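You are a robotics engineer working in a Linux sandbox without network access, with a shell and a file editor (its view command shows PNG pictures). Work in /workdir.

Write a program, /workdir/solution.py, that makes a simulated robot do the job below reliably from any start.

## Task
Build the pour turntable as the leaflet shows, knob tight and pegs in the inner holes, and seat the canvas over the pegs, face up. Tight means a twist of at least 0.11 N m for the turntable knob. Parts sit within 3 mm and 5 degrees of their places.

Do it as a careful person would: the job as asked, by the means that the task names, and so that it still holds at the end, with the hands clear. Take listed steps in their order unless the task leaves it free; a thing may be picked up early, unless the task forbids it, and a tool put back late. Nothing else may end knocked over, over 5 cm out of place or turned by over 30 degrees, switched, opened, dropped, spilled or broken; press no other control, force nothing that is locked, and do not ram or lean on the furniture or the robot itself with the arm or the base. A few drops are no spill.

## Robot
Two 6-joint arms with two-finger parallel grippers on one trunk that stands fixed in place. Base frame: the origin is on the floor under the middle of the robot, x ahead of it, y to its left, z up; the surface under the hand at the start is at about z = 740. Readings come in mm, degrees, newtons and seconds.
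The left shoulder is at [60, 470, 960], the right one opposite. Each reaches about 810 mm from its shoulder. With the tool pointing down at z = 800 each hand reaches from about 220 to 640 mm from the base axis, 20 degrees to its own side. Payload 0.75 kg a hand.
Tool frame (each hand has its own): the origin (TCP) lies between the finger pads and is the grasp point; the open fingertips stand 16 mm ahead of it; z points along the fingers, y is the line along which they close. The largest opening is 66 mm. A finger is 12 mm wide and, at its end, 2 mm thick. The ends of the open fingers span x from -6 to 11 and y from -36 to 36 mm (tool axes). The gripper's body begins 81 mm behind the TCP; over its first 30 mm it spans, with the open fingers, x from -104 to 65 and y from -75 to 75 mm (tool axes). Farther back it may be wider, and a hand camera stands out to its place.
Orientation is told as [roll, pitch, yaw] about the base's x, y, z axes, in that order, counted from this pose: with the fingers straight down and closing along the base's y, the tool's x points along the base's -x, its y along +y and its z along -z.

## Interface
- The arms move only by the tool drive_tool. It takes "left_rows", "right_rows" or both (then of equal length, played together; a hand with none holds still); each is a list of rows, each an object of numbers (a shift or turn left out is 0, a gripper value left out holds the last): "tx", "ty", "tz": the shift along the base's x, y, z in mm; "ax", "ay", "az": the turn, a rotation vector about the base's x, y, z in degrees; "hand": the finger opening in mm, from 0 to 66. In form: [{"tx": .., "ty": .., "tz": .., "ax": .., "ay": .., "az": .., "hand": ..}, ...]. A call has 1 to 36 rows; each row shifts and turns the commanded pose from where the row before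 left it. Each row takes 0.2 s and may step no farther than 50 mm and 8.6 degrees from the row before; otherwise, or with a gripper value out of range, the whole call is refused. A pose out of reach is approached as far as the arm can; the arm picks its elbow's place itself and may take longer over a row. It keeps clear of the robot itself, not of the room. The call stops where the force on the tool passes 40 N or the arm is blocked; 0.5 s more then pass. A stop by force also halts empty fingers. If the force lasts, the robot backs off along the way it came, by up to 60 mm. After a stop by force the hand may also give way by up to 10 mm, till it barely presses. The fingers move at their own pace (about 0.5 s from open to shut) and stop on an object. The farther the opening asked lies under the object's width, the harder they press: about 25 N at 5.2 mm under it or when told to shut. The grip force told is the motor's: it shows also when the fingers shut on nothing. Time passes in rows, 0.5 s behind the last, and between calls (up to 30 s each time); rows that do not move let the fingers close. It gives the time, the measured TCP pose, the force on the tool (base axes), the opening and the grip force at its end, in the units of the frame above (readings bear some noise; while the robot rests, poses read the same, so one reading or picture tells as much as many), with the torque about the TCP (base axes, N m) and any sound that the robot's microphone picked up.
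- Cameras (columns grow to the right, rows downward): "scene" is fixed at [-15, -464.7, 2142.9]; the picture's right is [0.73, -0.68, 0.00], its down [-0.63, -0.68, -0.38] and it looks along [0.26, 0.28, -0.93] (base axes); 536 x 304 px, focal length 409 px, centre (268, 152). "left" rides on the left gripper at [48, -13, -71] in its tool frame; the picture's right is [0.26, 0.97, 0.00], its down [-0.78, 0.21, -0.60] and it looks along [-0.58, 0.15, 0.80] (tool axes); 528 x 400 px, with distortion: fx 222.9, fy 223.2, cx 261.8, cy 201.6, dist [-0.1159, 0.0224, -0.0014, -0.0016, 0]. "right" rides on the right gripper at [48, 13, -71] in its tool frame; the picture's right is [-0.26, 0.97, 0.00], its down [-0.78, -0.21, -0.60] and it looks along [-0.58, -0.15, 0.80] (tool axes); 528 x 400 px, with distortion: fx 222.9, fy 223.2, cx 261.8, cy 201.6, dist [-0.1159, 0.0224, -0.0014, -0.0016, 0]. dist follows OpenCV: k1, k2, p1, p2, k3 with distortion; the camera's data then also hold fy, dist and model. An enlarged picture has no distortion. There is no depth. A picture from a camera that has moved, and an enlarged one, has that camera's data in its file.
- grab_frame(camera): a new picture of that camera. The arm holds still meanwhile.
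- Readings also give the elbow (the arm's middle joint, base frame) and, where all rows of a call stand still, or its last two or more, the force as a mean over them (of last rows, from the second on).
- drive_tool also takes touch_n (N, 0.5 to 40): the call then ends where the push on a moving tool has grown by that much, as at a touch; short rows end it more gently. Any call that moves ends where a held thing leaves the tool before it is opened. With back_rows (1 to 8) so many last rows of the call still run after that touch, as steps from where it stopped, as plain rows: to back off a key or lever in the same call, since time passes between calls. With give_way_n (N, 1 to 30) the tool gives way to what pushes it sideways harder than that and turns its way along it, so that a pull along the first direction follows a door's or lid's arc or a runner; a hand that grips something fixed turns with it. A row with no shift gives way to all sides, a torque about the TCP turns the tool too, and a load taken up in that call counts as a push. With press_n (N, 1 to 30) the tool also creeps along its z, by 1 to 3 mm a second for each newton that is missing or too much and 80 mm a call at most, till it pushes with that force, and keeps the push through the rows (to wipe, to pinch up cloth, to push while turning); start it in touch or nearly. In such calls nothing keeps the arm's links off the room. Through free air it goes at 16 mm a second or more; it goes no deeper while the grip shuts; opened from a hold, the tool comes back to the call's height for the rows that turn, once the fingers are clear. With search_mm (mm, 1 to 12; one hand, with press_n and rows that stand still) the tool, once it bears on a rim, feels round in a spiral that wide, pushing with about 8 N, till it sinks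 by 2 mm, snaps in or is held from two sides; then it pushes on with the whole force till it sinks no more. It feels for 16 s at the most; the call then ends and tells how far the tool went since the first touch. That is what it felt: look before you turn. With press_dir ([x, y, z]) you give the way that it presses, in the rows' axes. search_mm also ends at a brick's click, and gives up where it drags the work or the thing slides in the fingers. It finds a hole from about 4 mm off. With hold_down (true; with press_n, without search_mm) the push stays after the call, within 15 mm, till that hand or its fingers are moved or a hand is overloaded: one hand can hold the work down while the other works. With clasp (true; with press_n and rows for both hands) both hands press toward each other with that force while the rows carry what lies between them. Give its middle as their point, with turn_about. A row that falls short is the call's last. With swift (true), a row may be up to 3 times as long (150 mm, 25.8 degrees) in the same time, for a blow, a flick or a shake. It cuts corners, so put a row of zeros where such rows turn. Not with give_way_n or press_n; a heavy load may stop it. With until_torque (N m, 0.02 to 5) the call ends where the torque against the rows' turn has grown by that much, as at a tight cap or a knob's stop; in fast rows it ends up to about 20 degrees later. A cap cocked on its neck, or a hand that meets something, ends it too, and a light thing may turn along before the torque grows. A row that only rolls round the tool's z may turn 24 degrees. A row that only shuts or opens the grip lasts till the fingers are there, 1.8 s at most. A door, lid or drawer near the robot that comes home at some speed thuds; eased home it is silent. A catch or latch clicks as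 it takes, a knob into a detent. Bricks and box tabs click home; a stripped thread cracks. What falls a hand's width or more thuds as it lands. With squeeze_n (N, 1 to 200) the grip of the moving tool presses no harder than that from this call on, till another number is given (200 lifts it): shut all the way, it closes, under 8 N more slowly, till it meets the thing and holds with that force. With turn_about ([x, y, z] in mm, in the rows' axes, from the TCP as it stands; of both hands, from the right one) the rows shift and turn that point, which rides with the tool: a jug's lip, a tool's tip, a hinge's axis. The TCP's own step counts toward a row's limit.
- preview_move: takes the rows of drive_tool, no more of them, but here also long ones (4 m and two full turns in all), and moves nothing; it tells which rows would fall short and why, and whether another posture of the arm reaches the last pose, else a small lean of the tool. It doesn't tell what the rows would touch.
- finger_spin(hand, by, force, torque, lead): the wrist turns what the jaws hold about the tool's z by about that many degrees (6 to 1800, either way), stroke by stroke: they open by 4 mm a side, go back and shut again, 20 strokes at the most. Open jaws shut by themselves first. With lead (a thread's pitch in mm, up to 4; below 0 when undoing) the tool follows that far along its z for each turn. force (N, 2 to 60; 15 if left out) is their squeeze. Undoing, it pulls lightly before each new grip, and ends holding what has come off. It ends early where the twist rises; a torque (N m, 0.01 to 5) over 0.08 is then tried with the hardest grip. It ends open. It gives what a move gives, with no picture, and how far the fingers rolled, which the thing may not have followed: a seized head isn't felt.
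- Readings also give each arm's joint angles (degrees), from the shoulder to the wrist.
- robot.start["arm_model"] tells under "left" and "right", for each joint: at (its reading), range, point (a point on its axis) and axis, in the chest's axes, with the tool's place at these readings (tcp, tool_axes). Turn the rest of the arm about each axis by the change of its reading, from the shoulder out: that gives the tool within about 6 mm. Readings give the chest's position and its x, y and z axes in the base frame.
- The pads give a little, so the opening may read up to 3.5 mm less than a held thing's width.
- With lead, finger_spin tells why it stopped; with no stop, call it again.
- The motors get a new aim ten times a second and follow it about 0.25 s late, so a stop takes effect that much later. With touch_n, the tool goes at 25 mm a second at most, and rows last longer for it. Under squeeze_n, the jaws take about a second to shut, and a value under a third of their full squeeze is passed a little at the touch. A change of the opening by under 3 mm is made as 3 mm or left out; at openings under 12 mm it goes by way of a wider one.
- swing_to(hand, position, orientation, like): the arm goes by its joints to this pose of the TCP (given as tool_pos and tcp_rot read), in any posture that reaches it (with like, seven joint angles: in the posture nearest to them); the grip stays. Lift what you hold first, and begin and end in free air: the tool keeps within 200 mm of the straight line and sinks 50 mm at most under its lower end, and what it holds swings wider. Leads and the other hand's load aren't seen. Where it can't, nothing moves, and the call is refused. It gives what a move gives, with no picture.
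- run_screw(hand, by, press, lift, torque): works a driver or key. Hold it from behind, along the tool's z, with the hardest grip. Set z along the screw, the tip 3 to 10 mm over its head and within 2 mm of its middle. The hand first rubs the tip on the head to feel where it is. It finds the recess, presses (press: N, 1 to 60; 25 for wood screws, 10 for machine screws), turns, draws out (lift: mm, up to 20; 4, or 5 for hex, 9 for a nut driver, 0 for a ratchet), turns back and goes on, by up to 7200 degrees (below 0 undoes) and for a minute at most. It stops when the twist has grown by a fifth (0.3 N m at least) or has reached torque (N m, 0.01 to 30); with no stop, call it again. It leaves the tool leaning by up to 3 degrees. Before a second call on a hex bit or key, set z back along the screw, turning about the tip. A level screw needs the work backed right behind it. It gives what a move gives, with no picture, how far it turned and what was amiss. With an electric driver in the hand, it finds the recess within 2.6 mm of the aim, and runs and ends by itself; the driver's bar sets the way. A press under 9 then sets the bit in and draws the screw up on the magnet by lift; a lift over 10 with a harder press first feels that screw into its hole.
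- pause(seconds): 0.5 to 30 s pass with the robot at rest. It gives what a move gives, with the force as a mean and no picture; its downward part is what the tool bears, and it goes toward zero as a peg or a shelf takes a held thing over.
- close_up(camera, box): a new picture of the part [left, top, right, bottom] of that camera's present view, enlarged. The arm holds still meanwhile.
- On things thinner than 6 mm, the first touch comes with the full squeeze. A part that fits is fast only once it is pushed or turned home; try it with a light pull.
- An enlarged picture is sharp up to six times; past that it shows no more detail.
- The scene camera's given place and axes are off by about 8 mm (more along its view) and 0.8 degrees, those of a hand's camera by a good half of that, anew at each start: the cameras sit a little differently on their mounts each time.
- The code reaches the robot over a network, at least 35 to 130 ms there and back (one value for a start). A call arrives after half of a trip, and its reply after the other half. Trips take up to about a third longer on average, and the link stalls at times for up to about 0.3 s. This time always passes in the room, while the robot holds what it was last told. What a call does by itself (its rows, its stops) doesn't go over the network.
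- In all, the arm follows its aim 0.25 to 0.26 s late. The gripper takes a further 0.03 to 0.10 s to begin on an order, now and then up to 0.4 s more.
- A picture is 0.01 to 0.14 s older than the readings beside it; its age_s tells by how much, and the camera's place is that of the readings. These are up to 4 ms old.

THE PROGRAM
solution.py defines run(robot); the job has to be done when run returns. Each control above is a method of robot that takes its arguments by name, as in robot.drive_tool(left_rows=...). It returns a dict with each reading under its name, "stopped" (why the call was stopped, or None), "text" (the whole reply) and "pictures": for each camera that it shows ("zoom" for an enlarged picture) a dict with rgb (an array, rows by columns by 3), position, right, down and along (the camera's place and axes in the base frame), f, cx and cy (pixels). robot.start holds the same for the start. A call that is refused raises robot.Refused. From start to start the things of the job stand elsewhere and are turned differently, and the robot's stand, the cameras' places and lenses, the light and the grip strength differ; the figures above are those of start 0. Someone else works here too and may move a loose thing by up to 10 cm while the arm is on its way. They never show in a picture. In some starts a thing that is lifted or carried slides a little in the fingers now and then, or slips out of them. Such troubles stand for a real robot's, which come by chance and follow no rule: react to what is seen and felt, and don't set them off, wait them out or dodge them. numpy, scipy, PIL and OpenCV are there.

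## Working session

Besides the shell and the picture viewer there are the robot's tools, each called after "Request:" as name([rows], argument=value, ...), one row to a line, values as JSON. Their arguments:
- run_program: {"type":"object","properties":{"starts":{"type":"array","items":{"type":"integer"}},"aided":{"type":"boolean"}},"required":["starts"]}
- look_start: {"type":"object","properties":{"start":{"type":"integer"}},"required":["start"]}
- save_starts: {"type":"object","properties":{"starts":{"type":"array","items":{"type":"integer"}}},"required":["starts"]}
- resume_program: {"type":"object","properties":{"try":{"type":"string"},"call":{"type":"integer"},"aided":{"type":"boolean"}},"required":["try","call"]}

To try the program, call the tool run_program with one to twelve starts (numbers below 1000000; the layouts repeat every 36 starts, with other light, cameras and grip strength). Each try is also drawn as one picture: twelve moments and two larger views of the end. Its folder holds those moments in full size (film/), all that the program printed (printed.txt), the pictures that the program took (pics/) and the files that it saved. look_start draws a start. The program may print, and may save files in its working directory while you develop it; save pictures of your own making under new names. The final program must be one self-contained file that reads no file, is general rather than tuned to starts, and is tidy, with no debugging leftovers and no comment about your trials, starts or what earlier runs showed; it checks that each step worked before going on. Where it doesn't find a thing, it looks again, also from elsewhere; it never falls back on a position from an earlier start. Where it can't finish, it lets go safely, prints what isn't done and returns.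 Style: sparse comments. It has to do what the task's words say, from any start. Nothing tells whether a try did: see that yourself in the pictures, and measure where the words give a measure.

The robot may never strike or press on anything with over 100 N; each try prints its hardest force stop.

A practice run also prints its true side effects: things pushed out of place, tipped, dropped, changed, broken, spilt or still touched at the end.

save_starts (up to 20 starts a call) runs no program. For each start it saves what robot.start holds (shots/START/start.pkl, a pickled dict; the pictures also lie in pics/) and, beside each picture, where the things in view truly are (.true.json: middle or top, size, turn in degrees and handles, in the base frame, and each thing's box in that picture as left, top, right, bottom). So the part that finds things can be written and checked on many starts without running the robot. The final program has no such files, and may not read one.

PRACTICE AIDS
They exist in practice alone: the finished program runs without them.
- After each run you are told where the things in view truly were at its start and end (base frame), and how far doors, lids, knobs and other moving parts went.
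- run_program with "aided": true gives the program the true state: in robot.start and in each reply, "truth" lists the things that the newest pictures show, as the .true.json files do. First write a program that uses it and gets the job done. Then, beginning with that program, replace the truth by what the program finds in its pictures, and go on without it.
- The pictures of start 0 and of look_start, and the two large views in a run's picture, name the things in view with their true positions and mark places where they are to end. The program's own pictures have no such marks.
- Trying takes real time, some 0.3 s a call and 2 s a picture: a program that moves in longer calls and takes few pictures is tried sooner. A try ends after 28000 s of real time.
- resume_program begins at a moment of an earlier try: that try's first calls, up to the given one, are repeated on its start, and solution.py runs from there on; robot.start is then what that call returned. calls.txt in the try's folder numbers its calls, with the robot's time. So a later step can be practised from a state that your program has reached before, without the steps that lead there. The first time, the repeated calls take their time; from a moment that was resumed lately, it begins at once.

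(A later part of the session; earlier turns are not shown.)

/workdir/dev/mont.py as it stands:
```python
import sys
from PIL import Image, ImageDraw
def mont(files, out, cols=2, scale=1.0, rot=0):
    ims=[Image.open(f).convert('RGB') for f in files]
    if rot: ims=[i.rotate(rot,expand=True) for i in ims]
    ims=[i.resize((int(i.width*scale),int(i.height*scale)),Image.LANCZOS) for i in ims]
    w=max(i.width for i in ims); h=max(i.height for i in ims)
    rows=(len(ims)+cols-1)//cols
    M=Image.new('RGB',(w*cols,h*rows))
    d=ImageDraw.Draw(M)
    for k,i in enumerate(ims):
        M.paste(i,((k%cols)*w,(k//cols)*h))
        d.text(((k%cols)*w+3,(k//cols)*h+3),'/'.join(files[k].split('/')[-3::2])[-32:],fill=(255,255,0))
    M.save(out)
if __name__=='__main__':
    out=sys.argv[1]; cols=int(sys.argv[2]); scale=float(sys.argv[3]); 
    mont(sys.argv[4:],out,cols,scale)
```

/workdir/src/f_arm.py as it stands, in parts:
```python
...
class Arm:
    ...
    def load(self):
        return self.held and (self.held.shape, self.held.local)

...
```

```bash
cd /workdir && cat src/g_worker.py
```

```text
# ---------------------------------------------------------------- looking and moving about

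Sight = collections.namedtuple('Sight', 'pose share q seen info')
LOOSE = ('hub', 'blue arm', 'silver arm', 'collar', 'knob', 'bearing', 'peg')


def facing(yaw, lean=0.0, cant=0.0):
    """A tool's axes: yaw about the upright, cant about the level line ahead, lean about the line of closing."""
    return turn((0, 0, yaw)) @ turn((cant, 0, 0)) @ turn((0, lean, 0)) @ DOWN


def is_lying(T):
    return tilt_of(T) > 60 * DEG


def top_toward(T):
    return np.arctan2(T[1, 2], T[0, 2])


def laid(thing, xy, yaw):
    """The pose of a thing on its side, its middle at xy and its top toward yaw."""
    _, radius, height = thing.shape.high
    return shift(*xy, TABLE + radius) @ spin(z=yaw) @ spin(y=np.pi / 2) @ spin(z=np.pi / 2) @ shift(z=-height / 2)


class Worker:
    def __init__(self, robot):
        self.robot = robot
        self.arms = self.left, self.right = Arm(robot, 'left'), Arm(robot, 'right')
        self.scene = SceneCamera(robot.start['pictures']['scene'])
        self.world = World([self.left, self.right, self.scene])
        self.part = {kind: Thing(kind) for kind in SHAPES if kind != 'peg'}
        self.pegs = [Thing('peg') for _ in range(4)]
        self.world.things = list(self.part.values()) + self.pegs
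        self.part['platform'].rest(shift(z=TABLE))
        self.margin = {arm: 55.0 for arm in self.arms}
        self.table_top, self.duds = None, []

    def room(self, arm, T, bodies, far, width=None, load=None):
        """The least distance from the hand and its load to the table and the bodies."""
        points, room = arm.cloud(width, load)
        P = apply(T, points)
        return min(clearances(bodies, P, room, far).min(), (P[:, 2] - room).min() - TABLE)

    def go(self, arm, T=None, q=None, width=None):
        """Move through free air, over whatever is in the way."""
        other = self.arms[arm is self.left]
        if q is None:
            q = arm.joints(T)
        if q is not arm.park and not other.stays:
            self.go_park(other)
        start, margin, bodies = arm.want, self.margin[arm], self.world.bodies()
        wide = max(arm.width, width or 0)
        room = lambda q: self.room(arm, arm.tool(q), bodies, margin, wide, arm.load)
        ends = [(arm.tool(end)[:3, 3], room(end) - 4) for end in (start, q)]

        def raised(q, z):
            T = arm.tool(q)
            return q if T[2, 3] > z - 10 else arm.joints(arm.within_reach(shift(z=z - T[2, 3]) @ T))

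        best = (np.inf, None)
        for z in (0, 830, 870, 910, 960, 1030, 1100):
            stops = [start, raised(start, z), raised(q, z), q]
            if z and not all(abs(stop[4]) > 8 * DEG and arm.can_take(stop) for stop in stops[1:]):
                continue
            lack = 0.0
            for a, b in zip(stops, stops[1:]):
                for t in np.linspace(0, 1, int(np.abs(b - a) @ (500, 500, 300, 200, 200, 130) / 30) + 2)[1:]:
                    posture = a + (b - a) * t
                    p = arm.tool(posture)[:3, 3]
                    lack = max(lack, min(margin, *(c + 0.15 * norm(p - e) for e, c in ends)) - room(posture))
                    if lack > best[0]:
                        break
            best = min(best, (lack, [b for a, b in zip(stops, stops[1:]) if b is not a]), key=lambda way: way[0])
            if lack <= 0:
                break
        if best[0] > margin - 6:
            raise Trouble(f'the {arm.name} hand has no clear way')
        if not arm.glide(best[1], hand=width):
            self.check_grip(arm)
            raise Trouble(f'the {arm.name} hand was stopped: {arm.stopped}')
        if arm.adrift and room(q) > 12:
            with contextlib.suppress(self.robot.Refused):
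                arm.swing(q)

    def go_park(self, arm):
        if norm(arm.want - arm.park) > 0.01:
            self.go(arm, q=arm.park)

    def check_grip(self, arm):
        if arm.held and (arm.width < arm.grip - 4 or 'left the tool' in str(arm.stopped)):
            thing, arm.held = arm.held, None
            thing.rest(self.resting(thing, thing.pose))
            raise Trouble(f'the {thing.kind} slipped out of the fingers')

    def hider(self, arm, q, thing):
        """A test of which points, in the camera's frame, lie behind the fingers or other things."""
        C, tool = arm.camera(q), arm.tool(q)
        others = [(tool, finger_shape(round(arm.width)), 1.5)]
        for other in self.world.things:
            if other.known and other is not thing:
                T = tool @ other.local if other.holder is arm else other.pose
                way, to = unit(thing.pose[:3, 3] - C[:3, 3]), T[:3, 3] - C[:3, 3]
                if norm(np.cross(way, to)) < other.shape.radius + thing.shape.radius + 30:
                    others.append((T, other.shape, 0.7))
        others = [(inv(T) @ C, shape, grow) for T, shape, grow in others]
        return lambda P: np.any([shape.hides(M[:3, 3], apply(M, P), grow) for M, shape, grow in others], axis=0)

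    def see(self, arm, thing, sigma, guesses=None, focus=None, enough=0.64):
        """Take a picture and fit the thing in it, near its supposed pose or one of the guesses."""
        guesses = guesses or [(thing.pose, sigma)]
        T, held = guesses[0][0], thing.holder is arm

        def cov_at(T, sigma):
            cov = turned_cov(T[:3, :3], sigma)
            if held:
                return turned_cov(thing.local[:3, :3], sigma)
            if thing.mark and thing.mark.views:
                cov += turned_cov(T[:3, :3], np.sqrt(np.diag(thing.mark.cov)[3:].max()) * np.array([0, 0, 0, 1, 1, 0]))
            return cov + self.world.doubt(arm, arm.q, T)

        points = np.vstack([apply(T, thing.shape.P if focus is None else focus) for T, _ in guesses])
        picture, q = arm.snap(points, 2.5 * np.sqrt(np.diag(cov_at(*guesses[0]))[3:].max()) + 3)
        if picture is None:
            return None
        C, hidden, best = arm.camera(q), self.hider(arm, q, thing), None
        for T, sigma in guesses:
            expected = inv(arm.camera() if held else C) @ T
            fit = locate(picture, thing.shape, expected, cov_at(T, sigma), hidden)
            if fit:
                on_edge = is_lying(T) and thing.kind != 'peg' and not held and not (thing.checked and is_lying(thing.pose))
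                fit.share += -0.1 if on_edge else 0.09 * (thing.kind == 'knob')  # the knob's fluted rim never fits closely
                fit.share -= max(60 - fit.count, 0) / 100 * (thing.mark is not None and not thing.checked and len(guesses) > 1)
                if best is None or fit.share > best.share + 0.02:
                    best = fit
            if best and best.share > 0.8:
                break
        if best is None or best.share < enough:
            return None
        ray = np.r_[0, 0, 0, inv(best.pose)[:3, 3]] * (0.002 + 0.2 / thing.shape.radius)
        noise = np.diag(spread(0.2, 0.2, 0.3, 0.3) ** 2) + np.outer(ray, ray)
        info = np.linalg.solve(np.eye(6) + best.info @ noise, best.info)
        return Sight((arm.camera() if held else C) @ best.pose, best.share, q, best.pose, info)

    def learn(self, arm, thing, sight, anew=False):
        """Add a view of a thing on the table to all others."""
        doubt = np.diag(self.world.doubt(arm, sight.q, thing.pose) + thing.mark.cov)[3:].max()
        off = gap(thing.pose, sight.pose)
        if anew or norm(off[:3]) > 5 * DEG or norm(off[3:]) > 3 + 3 * np.sqrt(doubt) or thing.kind == 'peg':
            thing.rest(self.resting(thing, sight.pose), spread(0.2, 60, 60, 0.4))
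        self.world.add_view(thing.mark, arm, sight.q, sight.seen, sight.info)
        self.world.adjust()
        thing.checked = True

    @staticmethod
    def resting(thing, T):
        """The pose made level and set down on what bears it."""
        if is_lying(T):
            return laid(thing, apply(T, (0, 0, thing.shape.high[2] / 2))[:2], top_toward(T))
        heights = {'peg': (0, 5), 'canvas': (CANVAS_REST,)}.get(thing.kind, (0,))
        return shift(*T[:2, 3], TABLE + min(heights, key=lambda z: abs(T[2, 3] - TABLE - z))) @ spin(z=yaw_of(T))

    def see_fingers(self, arm):
        """Fit the fingers' edges, which tells where the camera sits on the hand."""
        shape = finger_edges(arm.width)
        picture, q = arm.snap(apply(arm.pose, shape.P), 12)
        picture.smooth = np.minimum(picture.smooth, 9.0)
        T = arm.pose
        J = World.slopes(arm, arm.q, T)[:, -6:]
        fit = locate(picture, shape, inv(arm.camera()) @ T, J @ np.diag(arm.sigma[-6:] ** 2) @ J.T,
                     lambda P: np.zeros(len(P), bool))
        if fit is None or fit.share < 0.55:
            return False
        noise = np.diag(spread(1, 1, 0.2, 0.4) ** 2)
        self.world.finger_views.append((arm, fit.pose, np.linalg.solve(np.eye(6) + fit.info @ noise, fit.info)))
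        self.world.adjust()
        return True

    def shows(self, arm, q, thing, focus=None):
        """The share of a thing's edges that the camera would see from a posture."""
        into = inv(arm.camera(q)) @ thing.pose
        P = apply(into, thing.shape.seen_from(inv(into)[:3, 3])[0][::4] if focus is None else focus)
        return np.mean(~self.hider(arm, q, thing)(P) & (np.abs(P[:, :2]) < P[:, 2:] * (1.1, 0.85)).all(1))

    def viewpoints(self, arm, thing, distance, focus=None, slant=32):
        """Postures, with their costs, from which the camera sees the thing well."""
        bodies, found = self.world.bodies(), []
        for yaw, lean, off in itertools.product(range(0, 360, 30), (-30, -15, 0, 18), (28, 44, 60)):
            R, sight = facing(yaw * DEG, lean * DEG), np.array([-np.sin(off * DEG), 0.1 * arm.side, np.cos(off * DEG)])
            T = pose(R, thing.middle - R @ (distance * unit(sight) + arm.mount[:3, 3]))
            q = arm.joints(T)
            cost = arm.strain(q) + ((np.arccos(-(R @ unit(sight))[2]) / DEG - slant) / 16) ** 2
            if cost < 6 and self.room(arm, T, bodies, self.margin[arm] + 1, load=arm.load) >= self.margin[arm]:
                found.append((cost + 8 * (1 - self.shows(arm, q, thing, focus)), q))
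        return found

    def go_view(self, arm, thing, distance, near=None, unlike=(), **aim):
        """Go to a viewpoint near a posture and away from those that are given. False if there is none."""
        near = arm.want if near is None else near
        if not arm.held and arm.width < OPEN - 3:
            arm.fingers(OPEN)
        for distance in (distance, distance * 1.3, distance * 1.7):
            views = [(cost + 0.8 * norm(q - near) + sum(6 * np.exp(-2 * norm(q - old)) for old in unlike), q)
                     for cost, q in self.viewpoints(arm, thing, distance, **aim)]
            if views:
                self.go(arm, q=min(views, key=lambda view: view[0])[1])
                return True
        return False

    def calibrate(self, arm, visits):
        """Look at things from several sides, and at the fingers, until the arm's errors are known."""
        good, tried = 0, []
        for thing, distance in visits * 2:
            if good >= len(visits):
                break
            views = self.viewpoints(arm, thing, distance)
            if not views:
                continue
            apart = lambda q: min([norm((q - old) * (1, 1, 1, 2, 2, 1)) for old in tried] + [2.0])
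            q = min(views, key=lambda view: view[0] - 2.5 * apart(view[1]))[1]
            self.go(arm, q=q, width=OPEN)
            tried.append(q)
            sight = self.see(arm, thing, spread(0.3, 3 if thing.kind == 'canvas' else 0.1, 2, 0.5))
            if sight:
                self.learn(arm, thing, sight)
                good += 1
            if sum(view[0] is arm for view in self.world.finger_views) < 2:
                arm.fingers((24, 44)[len(tried) % 2])
                self.see_fingers(arm)
            if not sight:
                thing.forget()
                self.search([thing])
        if good < 3 or not any(view[0] is arm for view in self.world.finger_views):
            raise Trouble(f'the {arm.name} hand camera could not be calibrated')
        self.margin[arm] = 20.0

    def scene_pictures(self):
        data = self.robot.start['pictures']['scene']
        full = np.array(data['rgb'].shape[1::-1], float)
        C = apply(inv(self.scene.camera()), [(x, y, TABLE) for x in range(170, 801, 20) for y in range(-700, 581, 20)])
        uv = C[:, :2] / C[:, 2:] * data['f'] + (data['cx'], data['cy'])
        uv = uv[((uv > 0) & (uv < full)).all(1)]
        size = full * min(data['f'] / C[:, 2].mean() / 0.62, 1)
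        low, high = uv.min(0), uv.max(0)
        for corner in itertools.product(*map(np.linspace, low, high - size, np.ceil((high - low) / size / 0.97).astype(int))):
            corner = np.clip(corner, 0, full - size)
            if ((uv > corner) & (uv < corner + size)).all(1).any():
                yield Picture(self.robot.close_up(camera='scene', box=np.r_[corner, corner + size].tolist())['pictures']['zoom'])

    def read_map(self, eye, q, pictures):
        """Place the loose things, and any that are missing, where the pictures show them."""
        camera = eye.camera(q)
        table = TableMap(pictures, camera)
        if eye is self.scene:
            self.table_top = table.seen

        def enter(thing, T):
            still_there = thing.mark is not None and norm(thing.middle[:2] - T[:2, 3]) < 9
            if not thing.known or eye is self.scene and not (still_there and thing.checked):
                thing.rest(T)
                ray = unit(inv(T @ shift(z=LOOKS.get(thing.kind, (0,))[-1] / 2))[:3, :3] @ (T[:3, 3] - camera[:3, 3]))
                info = np.zeros((6, 6))
                info[3:, 3:] = (np.eye(3) - np.outer(ray, ray)) / (2.0 if thing.kind in LOOSE + ('base',) else 5.0) ** 2
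                self.world.add_view(thing.mark, eye, q, inv(camera) @ T, info)

        leaflet = self.part['leaflet']
        if not leaflet.known and (T := table.leaflet()) is not None:
            enter(leaflet, T)
        if leaflet.known:
            table.blank(leaflet.shape, leaflet.pose, 8, False)
        if self.part['hub'].holder is self.part['base']:
            table.masks['teal'] += table.masks['orange']
        for kind in LOOKS:
            if kind == 'hub':
                for thing in self.world.things:
                    if thing.holder is not None and thing.known:
                        table.blank(thing.shape, thing.pose, 6)
            if kind == 'collar':
                table.blank_clutter()
            if kind != 'peg':
                thing = self.part[kind]
                if thing.holder is None and (T := table.take(kind)) is not None:
                    enter(thing, T)
        pegs = [peg for peg in self.pegs if peg.holder is None]
        spots = [T for T in (table.take('peg') for _ in range(len(pegs) + len(self.duds))) if T is not None]
        spots = [T for T in spots if all(norm(T[:2, 3] - dud) > 12 for dud in self.duds)][:len(pegs)]
        distance = lambda peg, T: norm(peg.middle[:2] - T[:2, 3]) if peg.known else 25 if eye is not self.scene else 500
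        while spots:
            peg, k = min(itertools.product(pegs, range(len(spots))), key=lambda pair: distance(pair[0], spots[pair[1]]))
            enter(peg, spots.pop(k))
            pegs.remove(peg)
        self.world.adjust()
        self.place_battens()

    def place_battens(self):
        canvas = self.part['canvas']
        if canvas.mark and not self.part['battens'].checked:
            self.part['battens'].rest(shift(*canvas.pose[:2, 3], TABLE))

    def survey(self):
        for arm in self.arms:
            self.go_park(arm)
        self.read_map(self.scene, None, list(self.scene_pictures()))

    def search(self, missing):
        """Look for things with the scene camera, then with the hands from several places."""
        self.survey()
        for arm, waist, out in ((self.right, 60, 0), (self.left, -55, 0), (self.right, 5, 0), (self.left, -10, 0),
                                (self.right, 35, 20), (self.left, -35, 20)):
            if all(thing.known for thing in missing):
                return
            if not arm.held:
                self.go(arm, q=np.array([waist, 10 + out, 80 - out, 0, 105, 0]) * DEG, width=OPEN)
                picture, q = arm.snap(np.array([(u, v, TABLE) for u in range(150, 800, 50) for v in range(-700, 600, 50)]), 0)
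                self.read_map(arm, q, [picture])
        for thing in missing:
            if not thing.known:
                raise Trouble(f'the {thing.kind} is nowhere to be seen')

    def guesses(self, thing, wide):
        """Poses that a thing on the table may have, with their spreads."""
        T, xy, bar = thing.pose, thing.middle[:2], 'arm' in thing.kind
        yaw = 3 if bar or is_lying(T) or thing.kind in ('hub', 'canvas') else 0.1
        found = [(T, spread(0.5, yaw, wide, 0.6))]
        if thing.checked and wide < 5:
            return found
        if thing.kind == 'hub':
            return [(T @ spin(z=a * DEG), spread(0.5, 12, wide, 0.6)) for a in (0, 30, 60)]
        if thing.kind == 'peg':
            found = [(shift(*xy, TABLE + 2.5), spread(1, 0.1, wide, 2.5))]
        elif is_lying(T):
            found.append((shift(*xy, TABLE) @ spin(z=yaw_of(T)), found[0][1]))
        if thing.kind in LOOSE:
            yaws = yaw_of(T) / DEG + np.array([90, 270]) if bar else np.arange(0, 360, 30)
            found += [(laid(thing, xy, a * DEG), spread(1, 3 if bar else 12, wide + 2, 0.6)) for a in yaws]
        return found

    def inspect(self, thing):
        """Make sure where a thing on the table is, and its near neighbours; look for it if it is not there."""
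        tried = []
        for attempt in range(6):
            if not thing.known:
                self.search([thing])
            distance = {'base': 210, 'canvas': 260, 'hub': 190}.get(thing.kind, 200 if 'arm' in thing.kind else 160)
            arms = sorted(self.arms, key=lambda arm: norm(thing.middle - arm.shoulder) + 60 * arm.side)
            arm = next((arm for arm in arms if not arm.held and self.go_view(arm, thing, distance, unlike=tried)), None)
            if arm:
                tried.append(arm.want)
                sight = self.see(arm, thing, None, self.guesses(thing, 6))
                if sight:
                    self.learn(arm, thing, sight, anew=thing.checked)
                    for other in self.world.standing([thing]):
                        if (other.kind in LOOSE and other.mark and not other.checked
                                and other.shape.solids and norm(apply(other.pose, other.shape.cloud) - thing.middle).min() < 75):
                            if sight := self.see(arm, other, None, self.guesses(other, 4)):
                                self.learn(arm, other, sight)
                    return
            if thing.checked or attempt % 2:
                if thing.kind == 'peg' and not thing.checked and attempt > 1:
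                    self.duds.append(thing.middle[:2])
                thing.forget()
        raise Trouble(f'the {thing.kind} could not be made out')
```

```bash
cd /workdir && cat src/e_world.py src/b_vision.py; ls runs/035_start51 runs/035_start51/pics | head -40; head -40 runs/035_start51/log.txt | cut -c1-200
```

```text
# ---------------------------------------------------------------- what is known of the room

def spread(tilt, yaw, across, height):
    """Standard deviations about and along the room's axes, from degrees and mm."""
    return np.array([tilt * DEG, tilt * DEG, yaw * DEG, across, across, height])


def turned_cov(R, sigma):
    """Covariance, in the axes R, of standard deviations that are given in the outer axes."""
    A = np.kron(np.eye(2), R.T)
    return A @ np.diag(np.square(sigma)) @ A.T


class Mark:
    """A thing's pose on the table for as long as it stays put, with every view of it."""

    def __init__(self, T, sigma):
        self.pose, self.first, self.cov = T, T, turned_cov(T[:3, :3], sigma)
        self.prior = np.linalg.inv(self.cov)
        self.views = []


class Thing:
    def __init__(self, kind):
        self.kind, self.shape = kind, SHAPES[kind]
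        self.mark = self.holder = self.local = None
        self.checked = self.doubtful = False
        self.bad_holds = []

    @property
    def known(self):
        return self.holder.known if isinstance(self.holder, Thing) else bool(self.mark or self.holder)

    @property
    def pose(self):
        return self.mark.pose if self.holder is None else self.holder.pose @ self.local

    @property
    def middle(self):
        return apply(self.pose, (0, 0, min(self.shape.high[2] / 2, 35)))

    def rest(self, T, sigma=spread(0.2, 60, 60, 0.4)):
        self.mark, self.holder, self.checked = Mark(T, sigma), None, False

    def fix(self, holder, local):
        self.mark, self.holder, self.local = None, holder, local

    def forget(self):
        self.mark, self.holder, self.checked = None, None, False


class SceneCamera:
    name, sigma = 'scene', np.array([0.8 * DEG] * 3 + [8, 8, 14])

    def __init__(self, data):
        self.told = axes_pose(data['right'], data['down'], data['along'], data['position'])
        self.errors = np.zeros(6)

    def camera(self, q=None):
        return self.told @ step(self.errors)

    def twists(self, q):
        return frame_twists(self.camera())


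def frame_twists(T):
    """The turn, and the shift at the room's origin, for each of a frame's six ways to move."""
    R = T[:3, :3].T
    return np.block([[R, np.cross(T[:3, 3], R)], [0 * R, R]])


class World:
    """The things' poses, and the errors of the arms and cameras, fitted to all views together."""

    def __init__(self, eyes):
        self.eyes, self.things, self.marks, self.finger_views = eyes, [], [], []
        ends = np.cumsum([len(eye.sigma) for eye in eyes])
        self.columns = {eye: np.arange(end - len(eye.sigma), end) for eye, end in zip(eyes, ends)}
        self.sigma = np.concatenate([eye.sigma for eye in eyes])
        self.cov = np.diag(self.sigma ** 2)

    @staticmethod
    def slopes(eye, q, T):
        """How a pose T, as the eye sees it, changes with the eye's errors."""
        twists, R = eye.twists(q), T[:3, :3]
        return -np.c_[twists[:, :3] @ R, (np.cross(twists[:, :3], T[:3, 3]) + twists[:, 3:]) @ R].T

    def doubt(self, eye, q, T):
        J, k = self.slopes(eye, q, T), self.columns[eye]
        return J @ self.cov[np.ix_(k, k)] @ J.T

    def add_view(self, mark, eye, q, seen, info):
        if mark not in self.marks:
            self.marks.append(mark)
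        mark.views.append((eye, q, seen, info))

    def adjust(self, rounds=3):
        n = len(self.sigma)
        for _ in range(rounds):
            H, g = np.zeros((n + 6 * len(self.marks),) * 2), np.zeros(n + 6 * len(self.marks))

            def add(k, J, miss, info):
                info = info / (1 + miss @ info @ miss / 25)
                H[np.ix_(k, k)] += J.T @ info @ J
                g[k] += J.T @ info @ miss

            H[:n, :n] = np.diag(self.sigma ** -2)
            g[:n] = np.concatenate([eye.errors for eye in self.eyes]) / self.sigma ** 2
            for arm, seen, info in self.finger_views:
                T = arm.pose
                add(self.columns[arm][-6:], self.slopes(arm, arm.q, T)[:, -6:], gap(seen, inv(arm.camera()) @ T), info)
            for i, mark in enumerate(self.marks):
                k = n + 6 * i + np.arange(6)
                H[np.ix_(k, k)] += mark.prior
                g[k] += mark.prior @ gap(mark.first, mark.pose)
                for eye, q, seen, info in mark.views:
                    add(np.r_[self.columns[eye], k], np.c_[self.slopes(eye, q, mark.pose), np.eye(6)],
                        gap(seen, inv(eye.camera(q)) @ mark.pose), info)
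            cov = np.linalg.inv(H)
            x = -cov @ g
            for eye in self.eyes:
                eye.errors = eye.errors + x[self.columns[eye]]
            for i, mark in enumerate(self.marks):
                k = slice(n + 6 * i, n + 6 * i + 6)
                mark.pose, mark.cov = mark.pose @ step(x[k]), cov[k, k]
        self.cov = cov[:n, :n]

    def standing(self, skip=()):
        return [thing for thing in self.things if thing.known and thing not in skip and not isinstance(thing.holder, Arm)]

    def bodies(self, skip=()):
        """What stands in the room, ready for clearances()."""
        return [(inv(thing.pose), thing.pose[:3, 3], thing.shape) for thing in self.standing(skip)]


def clearances(bodies, points, room, far):
    """The distance from the points to each body that is nearer than far."""
    found = [far]
    low, high = points.min(0), points.max(0)
    for into, origin, shape in bodies:
        if norm(origin - np.clip(origin, low, high)) < shape.radius + far + 5:
            P = apply(into, points)
            near = ((P > shape.low - far - 5) & (P < shape.high + far + 5)).all(1)
            if near.any():
                found.append(min((solid.distance(P[near]) - room[near]).min() for solid in shape.solids))
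    return np.minimum(found, far)


# ---------------------------------------------------------------- pictures and outline fitting

class Picture:
    """An enlarged, undistorted picture."""

    def __init__(self, data):
        self.rgb = np.asarray(data['rgb'])
        self.size = np.array(self.rgb.shape[1::-1])
        self.f = np.array([data['f'], data.get('fy', data['f'])])
        self.centre = np.array([data['cx'], data['cy']]) - 0.5
        self.told = axes_pose(data['right'], data['down'], data['along'], data['position'])
        self.smooth = cv2.GaussianBlur(np.sqrt(self.rgb.astype(np.float32) + 4), (0, 0), 0.9)
        self.edge_maps = {}

    def project(self, P):
        return P[..., :2] / np.maximum(P[..., 2:], 1.0) * self.f + self.centre

    def holds(self, uv, margin=4):
        return ((uv > margin) & (uv < self.size - 1 - margin)).all(-1)

    def outline(self, T, P, D):
        """Pixels and normals of edge points P that run along D."""
        C = apply(T, P)
        uv = self.project(C)
        return uv, unit(self.project(C + 0.05 * D @ T[:3, :3].T) - uv)[:, ::-1] * (1, -1)

    def edges(self, uv, normal, reach):
        """Offset along each normal, and strength, of the likeliest edge."""
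        t = np.arange(-reach - 2, reach + 2.01, 0.5)
        lines = uv[:, None] + t[:, None] * normal[:, None]
        along = normal[:, None, ::-1] * (1, -1)
        profile = np.mean([cv2.remap(self.smooth, (lines + k * along).astype(np.float32), None, cv2.INTER_CUBIC,
                                     borderMode=cv2.BORDER_REPLICATE) for k in (-2, 0, 2)], 0)
        g = norm(profile[:, 2:] - profile[:, :-2])
        peak = (g[:, 1:-1] >= g[:, :-2]) & (g[:, 1:-1] > g[:, 2:])
        score = peak * np.sqrt(g[:, 1:-1]) * np.exp(-0.5 * (t[2:-2] / (0.8 * reach)) ** 2)
        i, k = score.argmax(1) + 1, np.arange(len(uv))
        a, b, c = g[k, i - 1], g[k, i], g[k, i + 1]
        found = score.max(1) > 0
        return found * (t[i + 1] + 0.25 * (a - c) / np.minimum(a - 2 * b + c, -1e-6)), found * b

    def edge_map(self, cell):
        """Edge strength in twelve directions on a grid of that many pixels."""
        if cell not in self.edge_maps:
            w, h = self.size // cell
            small = cv2.resize(self.smooth[:h * cell, :w * cell], (w, h), interpolation=cv2.INTER_AREA)
            small = cv2.GaussianBlur(small, (0, 0), 0.7)
            gx, gy = (cv2.Sobel(small, cv2.CV_32F, a, 1 - a) / 8 for a in (1, 0))
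            xx, xy, yy = (gx * gx).sum(2), (gx * gy).sum(2), (gy * gy).sum(2)
            maps = []
            for u, v in zip(np.cos(np.arange(12) * np.pi / 12), np.sin(np.arange(12) * np.pi / 12)):
                across = np.maximum(xx * u * u + 2 * xy * u * v + yy * v * v, 0)
                g = np.maximum(np.sqrt(across) - 1.5 * np.sqrt(np.maximum(xx + yy - across, 0)), 0)
                maps.append(g / (g + 0.2))
            self.edge_maps[cell] = np.array(maps, np.float32)
        return self.edge_maps[cell]


class Fit:
    """A shape's pose in the camera's frame, drawn onto the edges of a picture."""

    def __init__(self, picture, shape, T, expected, prior, hidden, reach):
        self.share, self.count, self.info = 0.0, 0, np.zeros((6, 6))
        tolerance = np.hypot(0.9, 0.2 * picture.f[0] / norm(T[:3, 3]))
        for reach in np.geomspace(max(reach, 3 * tolerance), 2 * tolerance, 5):
            P, D = shape.seen_from(inv(T)[:3, 3])
            uv, normal = picture.outline(T, P, D)
            keep = picture.holds(uv) & ~hidden(apply(T, P))
            if keep.sum() < 20:
                return
            P, uv, normal = P[keep], uv[keep], normal[keep]
            offset, strength = picture.edges(uv, normal, reach)
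            target = uv + offset[:, None] * normal
            for k in range(4):
                C = apply(T, P)
                miss = ((picture.project(C) - target) * normal).sum(1)
                g = normal * picture.f / C[:, 2:]
                g = np.c_[g, -(g * C[:, :2]).sum(1) / C[:, 2]] @ T[:3, :3]
                J = np.c_[np.cross(P, g), g]
                scale = max(tolerance / 2, reach / 3 / (1 + k))
                weight = 0.3 * np.clip(strength / 0.2, 0, 1) / (scale ** 2 + miss ** 2)
                self.info = J.T @ (weight[:, None] * J)
                T = T @ step(-np.linalg.solve(self.info + prior, J.T @ (weight * miss) + prior @ gap(expected, T)))
        off = gap(expected, T)
        self.pose, self.count = T, len(P)
        self.share = np.mean(np.clip(strength / 0.12, 0, 1) ** 2 * np.exp(-0.5 * (miss / tolerance) ** 2))
        self.share -= 0.003 * off @ prior @ off


def slide_match(picture, uv, normal, cell, cells):
    """Best score, and shift in pixels, of an outline that is slid over the edge map."""
    maps = picture.edge_map(cell)
    ij = np.round((uv + 0.5) / cell - 0.5).astype(int)
    ways = np.round(np.arctan2(normal[:, 1], normal[:, 0]) / np.pi * 12).astype(int) % 12
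    d = np.arange(-cells, cells + 1)
    rows, cols = np.clip(ij[:, 1:] + d, 0, maps.shape[1] - 1), np.clip(ij[:, :1] + d, 0, maps.shape[2] - 1)
    score = maps[ways[:, None, None], rows[:, :, None], cols[:, None, :]].mean(0)
    score -= 0.03 * (d[:, None] ** 2 + d ** 2) / cells ** 2
    j, i = np.unravel_index(score.argmax(), score.shape)
    return score[j, i], np.array([d[i], d[j]]) * cell


def locate(picture, shape, expected, cov, hidden):
    """The best Fit within the spread cov of the expected pose, or None."""
    P, D = shape.seen_from(inv(expected)[:3, 3])
    uv = picture.project(apply(expected, P))
    keep = picture.holds(uv, -20) & ~hidden(apply(expected, P))
    if keep.sum() < 20:
        return None
    keep = np.flatnonzero(keep)[::1 + keep.sum() // 160]
    P, D, uv = P[keep], D[keep], uv[keep]
    draws = np.random.default_rng(0).normal(size=(150, 6)) @ np.linalg.cholesky(cov).T * 1.2
    draws[0] = 0
    poses = [expected @ step(x) for x in draws]
    moves = np.array([picture.project(apply(T, P)) - uv for T in poses])
    shifts = moves.mean(1)
    radius = 2.6 * shifts.std(0).max() + 5
    warp = np.sqrt((norm(moves - shifts[:, None]) ** 2).mean())
    cell = int(np.clip(max(radius / 28, warp / 4), 2, 5))
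    trials = []
    for T, moved in list(zip(poses, shifts))[:int(np.clip(10 * (warp / cell) ** 2, 6, 150))]:
        at, normal = picture.outline(T, P, D)
        score, slid = slide_match(picture, at - moved, normal, cell, int(min(radius, 240) / cell) + 1)
        depth = apply(T, P)[:, 2].mean()
        trials.append((score, shift(*((slid - moved) / picture.f * depth)) @ T))
    trials.sort(key=lambda trial: -trial[0])
    prior = np.linalg.inv(cov)
    best = max((Fit(picture, shape, T, expected, prior, hidden, 3 * cell) for _, T in trials[:5]),
               key=lambda fit: fit.share)
    return best if best.share > 0 else None
runs/035_start51:
calls.txt
creeps.pkl
film
film.png
joints.pkl
log.txt
pics
printed.txt
solution.py
state_0000.bin
state_0076.bin

runs/035_start51/pics:
000_left.json
000_left.png
000_right.json
000_right.png
000_scene.json
000_scene.png
006_zoom.json
006_zoom.png
007_zoom.json
007_zoom.png
008_zoom.json
008_zoom.png
009_zoom.json
009_zoom.png
012_zoom.json
012_zoom.png
016_zoom.json
016_zoom.png
020_zoom.json
020_zoom.png
024_zoom.json
024_zoom.png
028_zoom.json
028_zoom.png
032_zoom.json
032_zoom.png
   0 attempt prepare t=0 real=0
   3  swing left
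   4  swing right
   8  read_map base? bear[500, -522] hub[635, -219] blue[426, -395] silv[675, -449] coll[525, -373] knob[507, -453] canv? rack[384, 222] leaf[463, 141] peg[399, -89] peg[496, 396] peg[431, 253] peg[43
  10  read_map base? bear[500, -522] hub[635, -219] blue[426, -395] silv[675, -449] coll[525, -373] knob[507, -453] canv? rack[384, 222] leaf[463, 141] peg[399, -89] peg[496, 396] peg[431, 253] peg[43
  13  read_map base? bear[500, -522] hub[635, -219] blue[426, -395] silv[675, -449] coll[525, -373] knob[507, -453] canv? rack[384, 222] leaf[463, 141] peg[399, -89] peg[496, 396] peg[431, 253] peg[43
  16  read_map base? bear[500, -522] hub[635, -219] blue[426, -395] silv[675, -449] coll[525, -373] knob[507, -453] canv? rack[384, 222] leaf[463, 141] peg[399, -89] peg[496, 396] peg[431, 253] peg[43
  19  read_map base? bear[500, -522] hub[635, -219] blue[426, -395] silv[675, -449] coll[525, -373] knob[507, -453] canv? rack[384, 222] leaf[463, 141] peg[399, -89] peg[496, 396] peg[431, 253] peg[43
  22  read_map base? bear[500, -522] hub[635, -219] blue[426, -395] silv[675, -449] coll[525, -373] knob[507, -453] canv? rack[384, 222] leaf[463, 141] peg[399, -89] peg[496, 396] peg[431, 253] peg[43
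  25  read_map base? bear[500, -522] hub[635, -219] blue[426, -395] silv[675, -449] coll[525, -373] knob[507, -453] canv? rack[384, 222] leaf[463, 141] peg[399, -89] peg[496, 396] peg[431, 253] peg[43
  28  swing left
  29  swing right
  33  read_map base? bear[500, -522] hub[635, -219] blue[426, -395] silv[675, -449] coll[525, -373] knob[507, -453] canv? rack[384, 222] leaf[463, 141] peg[399, -89] peg[496, 396] peg[433, 255] peg[43
  35  read_map base? bear[500, -522] hub[635, -219] blue[426, -395] silv[675, -449] coll[525, -373] knob[507, -453] canv? rack[384, 222] leaf[463, 141] peg[399, -89] peg[496, 396] peg[433, 255] peg[43
  38  read_map base? bear[500, -522] hub[635, -219] blue[426, -395] silv[675, -449] coll[525, -373] knob[507, -453] canv? rack[384, 222] leaf[463, 141] peg[399, -89] peg[496, 396] peg[433, 255] peg[43
  41  read_map base? bear[500, -522] hub[635, -219] blue[426, -395] silv[675, -449] coll[525, -373] knob[507, -453] canv? rack[384, 222] leaf[463, 141] peg[399, -89] peg[496, 396] peg[433, 255] peg[43
  44  read_map base? bear[500, -522] hub[635, -219] blue[426, -395] silv[675, -449] coll[525, -373] knob[507, -453] canv? rack[384, 222] leaf[463, 141] peg[399, -89] peg[496, 396] peg[433, 255] peg[43
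  47  read_map base? bear[500, -522] hub[635, -219] blue[426, -395] silv[675, -449] coll[525, -373] knob[507, -453] canv? rack[384, 222] leaf[463, 141] peg[399, -89] peg[496, 396] peg[433, 255] peg[43
  50  read_map base? bear[500, -522] hub[635, -219] blue[426, -395] silv[675, -449] coll[525, -373] knob[507, -453] canv? rack[384, 222] leaf[463, 141] peg[399, -89] peg[496, 396] peg[433, 255] peg[43
  53  swing left
  54  swing right
  58  read_map base? bear[502, -522] hub[635, -219] blue[426, -395] silv[675, -449] coll[525, -373] knob[507, -453] canv? rack[384, 222] leaf[463, 141] peg[399, -89] peg[496, 396] peg[433, 255] peg[43
  60  read_map base? bear[502, -522] hub[635, -219] blue[426, -395] silv[675, -449] coll[525, -373] knob[507, -453] canv? rack[384, 222] leaf[463, 141] peg[399, -89] peg[496, 396] peg[433, 255] peg[43
  63  read_map base? bear[502, -522] hub[635, -219] blue[426, -395] silv[675, -449] coll[525, -373] knob[507, -453] canv? rack[384, 222] leaf[463, 141] peg[399, -89] peg[496, 396] peg[433, 255] peg[43
  66  read_map base? bear[502, -522] hub[635, -219] blue[426, -395] silv[675, -449] coll[525, -373] knob[507, -453] canv? rack[384, 222] leaf[463, 141] peg[399, -89] peg[496, 396] peg[433, 255] peg[43
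  69  read_map base? bear[502, -522] hub[635, -219] blue[426, -395] silv[675, -449] coll[525, -373] knob[507, -453] canv? rack[384, 222] leaf[463, 141] peg[399, -89] peg[496, 396] peg[433, 255] peg[43
  72  read_map base? bear[502, -522] hub[635, -219] blue[426, -395] silv[675, -449] coll[525, -373] knob[507, -453] canv? rack[384, 222] leaf[463, 141] peg[399, -89] peg[496, 396] peg[433, 255] peg[43
  75  read_map base? bear[502, -522] hub[635, -219] blue[426, -395] silv[675, -449] coll[525, -373] knob[507, -453] canv? rack[384, 222] leaf[463, 141] peg[399, -89] peg[496, 396] peg[433, 255] peg[43
  75  TROUBLE the base is nowhere to be seen
  76 END t=279 real=311 in calls 148
```

```bash
cd /workdir && python dev/mont.py /tmp/m.png 3 0.8 runs/035_start51/pics/000_scene.png runs/035_start51/pics/00[6789]_zoom.png runs/035_start51/pics/012_zoom.png; ls dev; ls shots | wc -l; ls shots | tr '\n' ' '
```

```text
Gbase.pkl
L
S
c1.py
cr.py
dry.py
e1.py
e2.py
e3.py
e4.py
e5.py
e6.py
e7.py
ed.py
elib.py
f1.py
fitlib.py
hooks.py
j1.py
j2.py
j3.py
k1.py
k2.py
k3.py
k4.py
k5.py
kin.py
knob.py
layout.py
mont.py
obs0.pkl
off.py
p1.py
p2.py
rect.py
s1.py
s2.py
s3.py
s4.py
stat.py
t1.py
v1.py
v2.py
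v3.py
v4.py
v5.py
v6.py
vis.py
x1.py
x2.py
x3.py
x4.py
x5.py
x6.py
x7.py
24
0 1 10 11 12 13 14 15 16 17 18 19 2 20 21 22 23 3 4 5 6 7 8 9 
```

View /tmp/m.png

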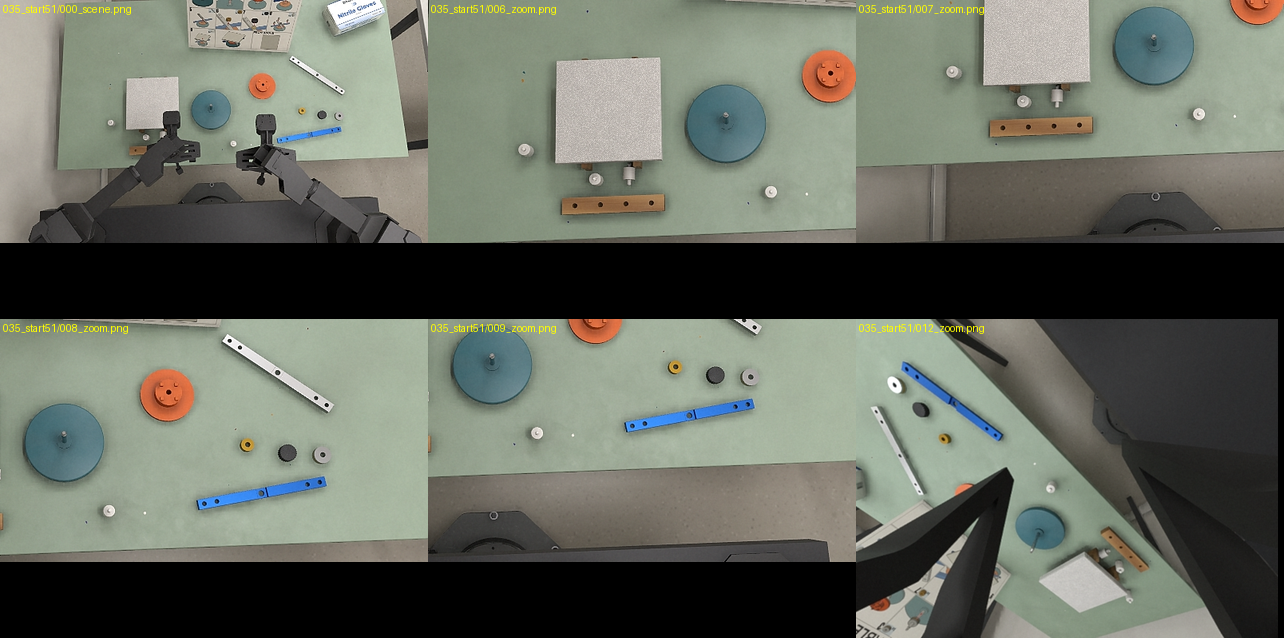

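```bash
cd /workdir && cat dev/off.py && cat src/c_shapes.py | sed -n 95,184p && python - <<'E'
import json
for s in range(24):
    t=json.load(open(f'shots/{s}/pics/000_scene.true.json'))
    L = t if isinstance(t,list) else t.get('things',t)
    for o in L:
        if 'leaf' in o['name'] or 'instr' in o['name'] or 'sheet' in o['name']:
            print(s,{k:v for k,v in o.items() if k!='box'})
E
```

```text
import sys, pickle, types, time
sys.path.insert(0, '/workdir/dev')
import glob
exec(''.join(open(f).read() for f in sorted(glob.glob('/workdir/src/*.py'))) + open('/workdir/dev/hooks.py').read())
_S['f'] = sys.stdout
import layout
class Dummy:
    start = {}
    class Refused(Exception): pass
def state(path): return _load(Dummy(), open(path, 'rb').read())
def fresh(s):
    """A job with the true layout of start s."""
    r = Dummy(); r.start = pickle.load(open(f'/workdir/shots/{s}/start.pkl', 'rb')); r.start.setdefault('stopped', None); r.start.setdefault('text', '')
    return Job(r)
def ring_shape(r, bore):
    return Shape([drum(r, 0, 12)], [(r, 12, 60, 0), (r, 0, 60, 0), (bore, 12, 30, 0)], [(r, 1, 11, 6)])


def hub_shape(boss=27.0, flange=9.0, top=27.0, bore=5.4, near=11.3, far=18.5):
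    lugs = [[(s * near, t * near), (s * far, t * near), (s * far, t * far), (s * near, t * far)] for s, t in SIGNS]
    return Shape([drum(55, 1, flange), drum(boss, 0, top)]
                 + [block((s * near, s * far), (t * near, t * far), (20, 33)) for s, t in SIGNS],
                 rings=[(55, flange, 80, 0), (55, 1, 50, 0), (boss, top, 50, 0), (bore, top, 20, 0)],
                 flanks=[(boss, 12, 24, 4)], lines=[edge for lug in lugs for edge in outline_of(lug, 33, 4)])


def bar_shape(notch_up, notch=10.5, bore=6.0, hole=4.5, inner=INNER_HOLE, outer=118.2):
    top = 6 if notch_up else 12
    lines = []
    for s, t in SIGNS:
        lines += [((s * notch, t * 10, z), (s * 130, t * 10, z), n) for z, n in ((12, 30), (0, 12))]
    for s in (-1, 1):
        lines += [((s * 130, -10, 12), (s * 130, 10, 12), 8), ((-notch, s * 10, top), (notch, s * 10, top), 6)]
        lines += [((s * notch, -10, 12), (s * notch, 10, 12), 8)] * notch_up
    solids = [block((s * notch, s * 130), (-10, 10), (0, 12)) for s in (-1, 1)]
    return Shape(solids + [block((-12, 12), (-10, 10), (top - 6, top))], lines=lines,
                 rings=[(bore, top, 24, 0)] + [(hole, 12, 20, 0, x, 0) for x in (-outer, -inner, inner, outer)])


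def peg_shape(r=11.5, low=STEM, high=34.4, pin=40.9, thin=4.0, stem=4.0):
    return Shape([drum(r, low, high - 0.5), drum(thin, 0, pin), drum(thin, pin, 44, 0.5)],
                 rings=[(r - 0.8, high - 0.8, 50, 0.8), (r, low, 50, 0), (thin, pin, 14, 0), (thin, high, 14, 0),
                        (stem, 1, 12, 0)],
                 flanks=[(r, 13, 31, 12), (thin, 35, 40, 3), (stem, 2, 9, 4)])


def canvas_shape(half=101.5, low=0.0, high=17.0):
    square = [(s * half, t * half) for s, t in SIGNS]
    return Shape([block((-half, half), (-half, half), (0, 17))],
                 lines=outline_of(square, high, 50) + outline_of(square, low, 25))


SHAPES = {
    'base': base_shape(),
    'bearing': ring_shape(17, 5.5),
    'hub': hub_shape(),
    'blue arm': bar_shape(True),
    'silver arm': bar_shape(False),
    'collar': ring_shape(13, 5.45),
    'knob': Shape([drum(17, 1.3, 12.5), drum(16, 12.5, 14, 15.7)],
                  [(15.7, 14, 60, 0), (17.05, 12.5, 60, 0.002), (17.05, 1.3, 60, 0)], [(17.05, 2, 11, 6)]),
    'peg': peg_shape(),
    'canvas': canvas_shape(),
    'battens': Shape([block((-110, 110), (s * 41, s * 59), (0, 45)) for s in (-1, 1)]),
    'rack': Shape([block((-100, 100), (-16, 16), (0, 15))]),
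    'leaflet': Shape([Solid([(x, y, z) for y in (-215, 215) for x, z in ((-3, 0), (200, 0), (180, 270), (200, 270))])]),
    'platform': Shape([block((-300, 174), (-650, 650), (0, 119))]),  # with the room that the robot keeps from itself
}

PAD = 4.5
# Along a finger: z, x from, x to, thickness.
FINGER = ((16, -0.5, 9.5, 2), (0, -6, 13, 7), (-20, -13, 17, 13), (-40, -20, 23, 21), (-76, -29, 29, 23))


def finger_edges(width):
    lines = []
    for s in (-1, 1):
        y = width / 2 + 0.2
        lines += [((0.6, s * y, 16), (8.4, s * y, 16), 8),
                  ((-1.09, s * (y + 0.19), 14), (-10.75, s * (y + 2.82), -14), 16),
                  ((9.8, s * (y + 2.14), 14), (14.4, s * (y + 12.33), -9), 16)]
    return Shape([], lines=lines)


@functools.lru_cache(None)
def finger_shape(width):
    return Shape([Solid([(x, s * (width / 2 + y), z) for z, x0, x1, thick in FINGER[i:i + 2]
                         for x in (x0, x1) for y in (0, thick)]) for s in (-1, 1) for i in range(4)])


@functools.lru_cache(None)
def hand_points(side, width):
    """Points on a hand's surface in its tool frame, and the extra room that each needs."""
    points = []
    for z, s in itertools.product((16, 11, 5, -2, -10, -20, -30, -42, -54, -66), (-1, 1)):
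        x0, x1, thick = (np.interp(-z, [-row[0] for row in FINGER], [row[k] for row in FINGER]) for k in (1, 2, 3))
        points += [(x, s * (width / 2 + y), z, max(-z / 20, 0))
                   for x in np.linspace(x0, x1, 3 if z > -25 else 5) for y in (0, thick)]
    for x, y, z in (((-32, 32), (-75, 75), (-78, -105)), ((-107, -50), (-25, 25), (-95, -142)),
                    ((40, 65), (-side * 27, side), (-62, -92)), ((-32, 32), (-32, 32), (-140, -235))):
        grid = [np.linspace(a, b, int(abs(b - a) / 18) + 2) for a, b in (x, y, z)]
        points += [(*p, 5) for p in itertools.product(*grid) if p[0] in x or p[1] in y or p[2] == z[0]]
    points = np.array(points)
    return points[:, :3], points[:, 3]
0 {'name': 'turntable leaflet', 'centre': [719.0, -207.0, 873.0], 'size': [420.0, 193.0, 265.0], 'yaw': -90.0, 'tilt': 0, 'foot_top_z': [740.0, 1005.0]}
4 {'name': 'turntable leaflet', 'centre': [691.0, 164.0, 873.0], 'size': [420.0, 193.0, 265.0], 'yaw': -89.0, 'tilt': 0, 'foot_top_z': [740.0, 1005.0]}
11 {'name': 'turntable leaflet', 'centre': [749.0, -135.0, 873.0], 'size': [420.0, 193.0, 265.0], 'yaw': -83.0, 'tilt': 0, 'foot_top_z': [740.0, 1005.0]}
14 {'name': 'turntable leaflet', 'centre': [746.0, 74.0, 873.0], 'size': [420.0, 193.0, 265.0], 'yaw': -93.0, 'tilt': 0, 'foot_top_z': [740.0, 1005.0]}
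20 {'name': 'turntable leaflet', 'centre': [666.0, -113.0, 873.0], 'size': [420.0, 193.0, 265.0], 'yaw': -91.0, 'tilt': 0, 'foot_top_z': [740.0, 1005.0]}
```

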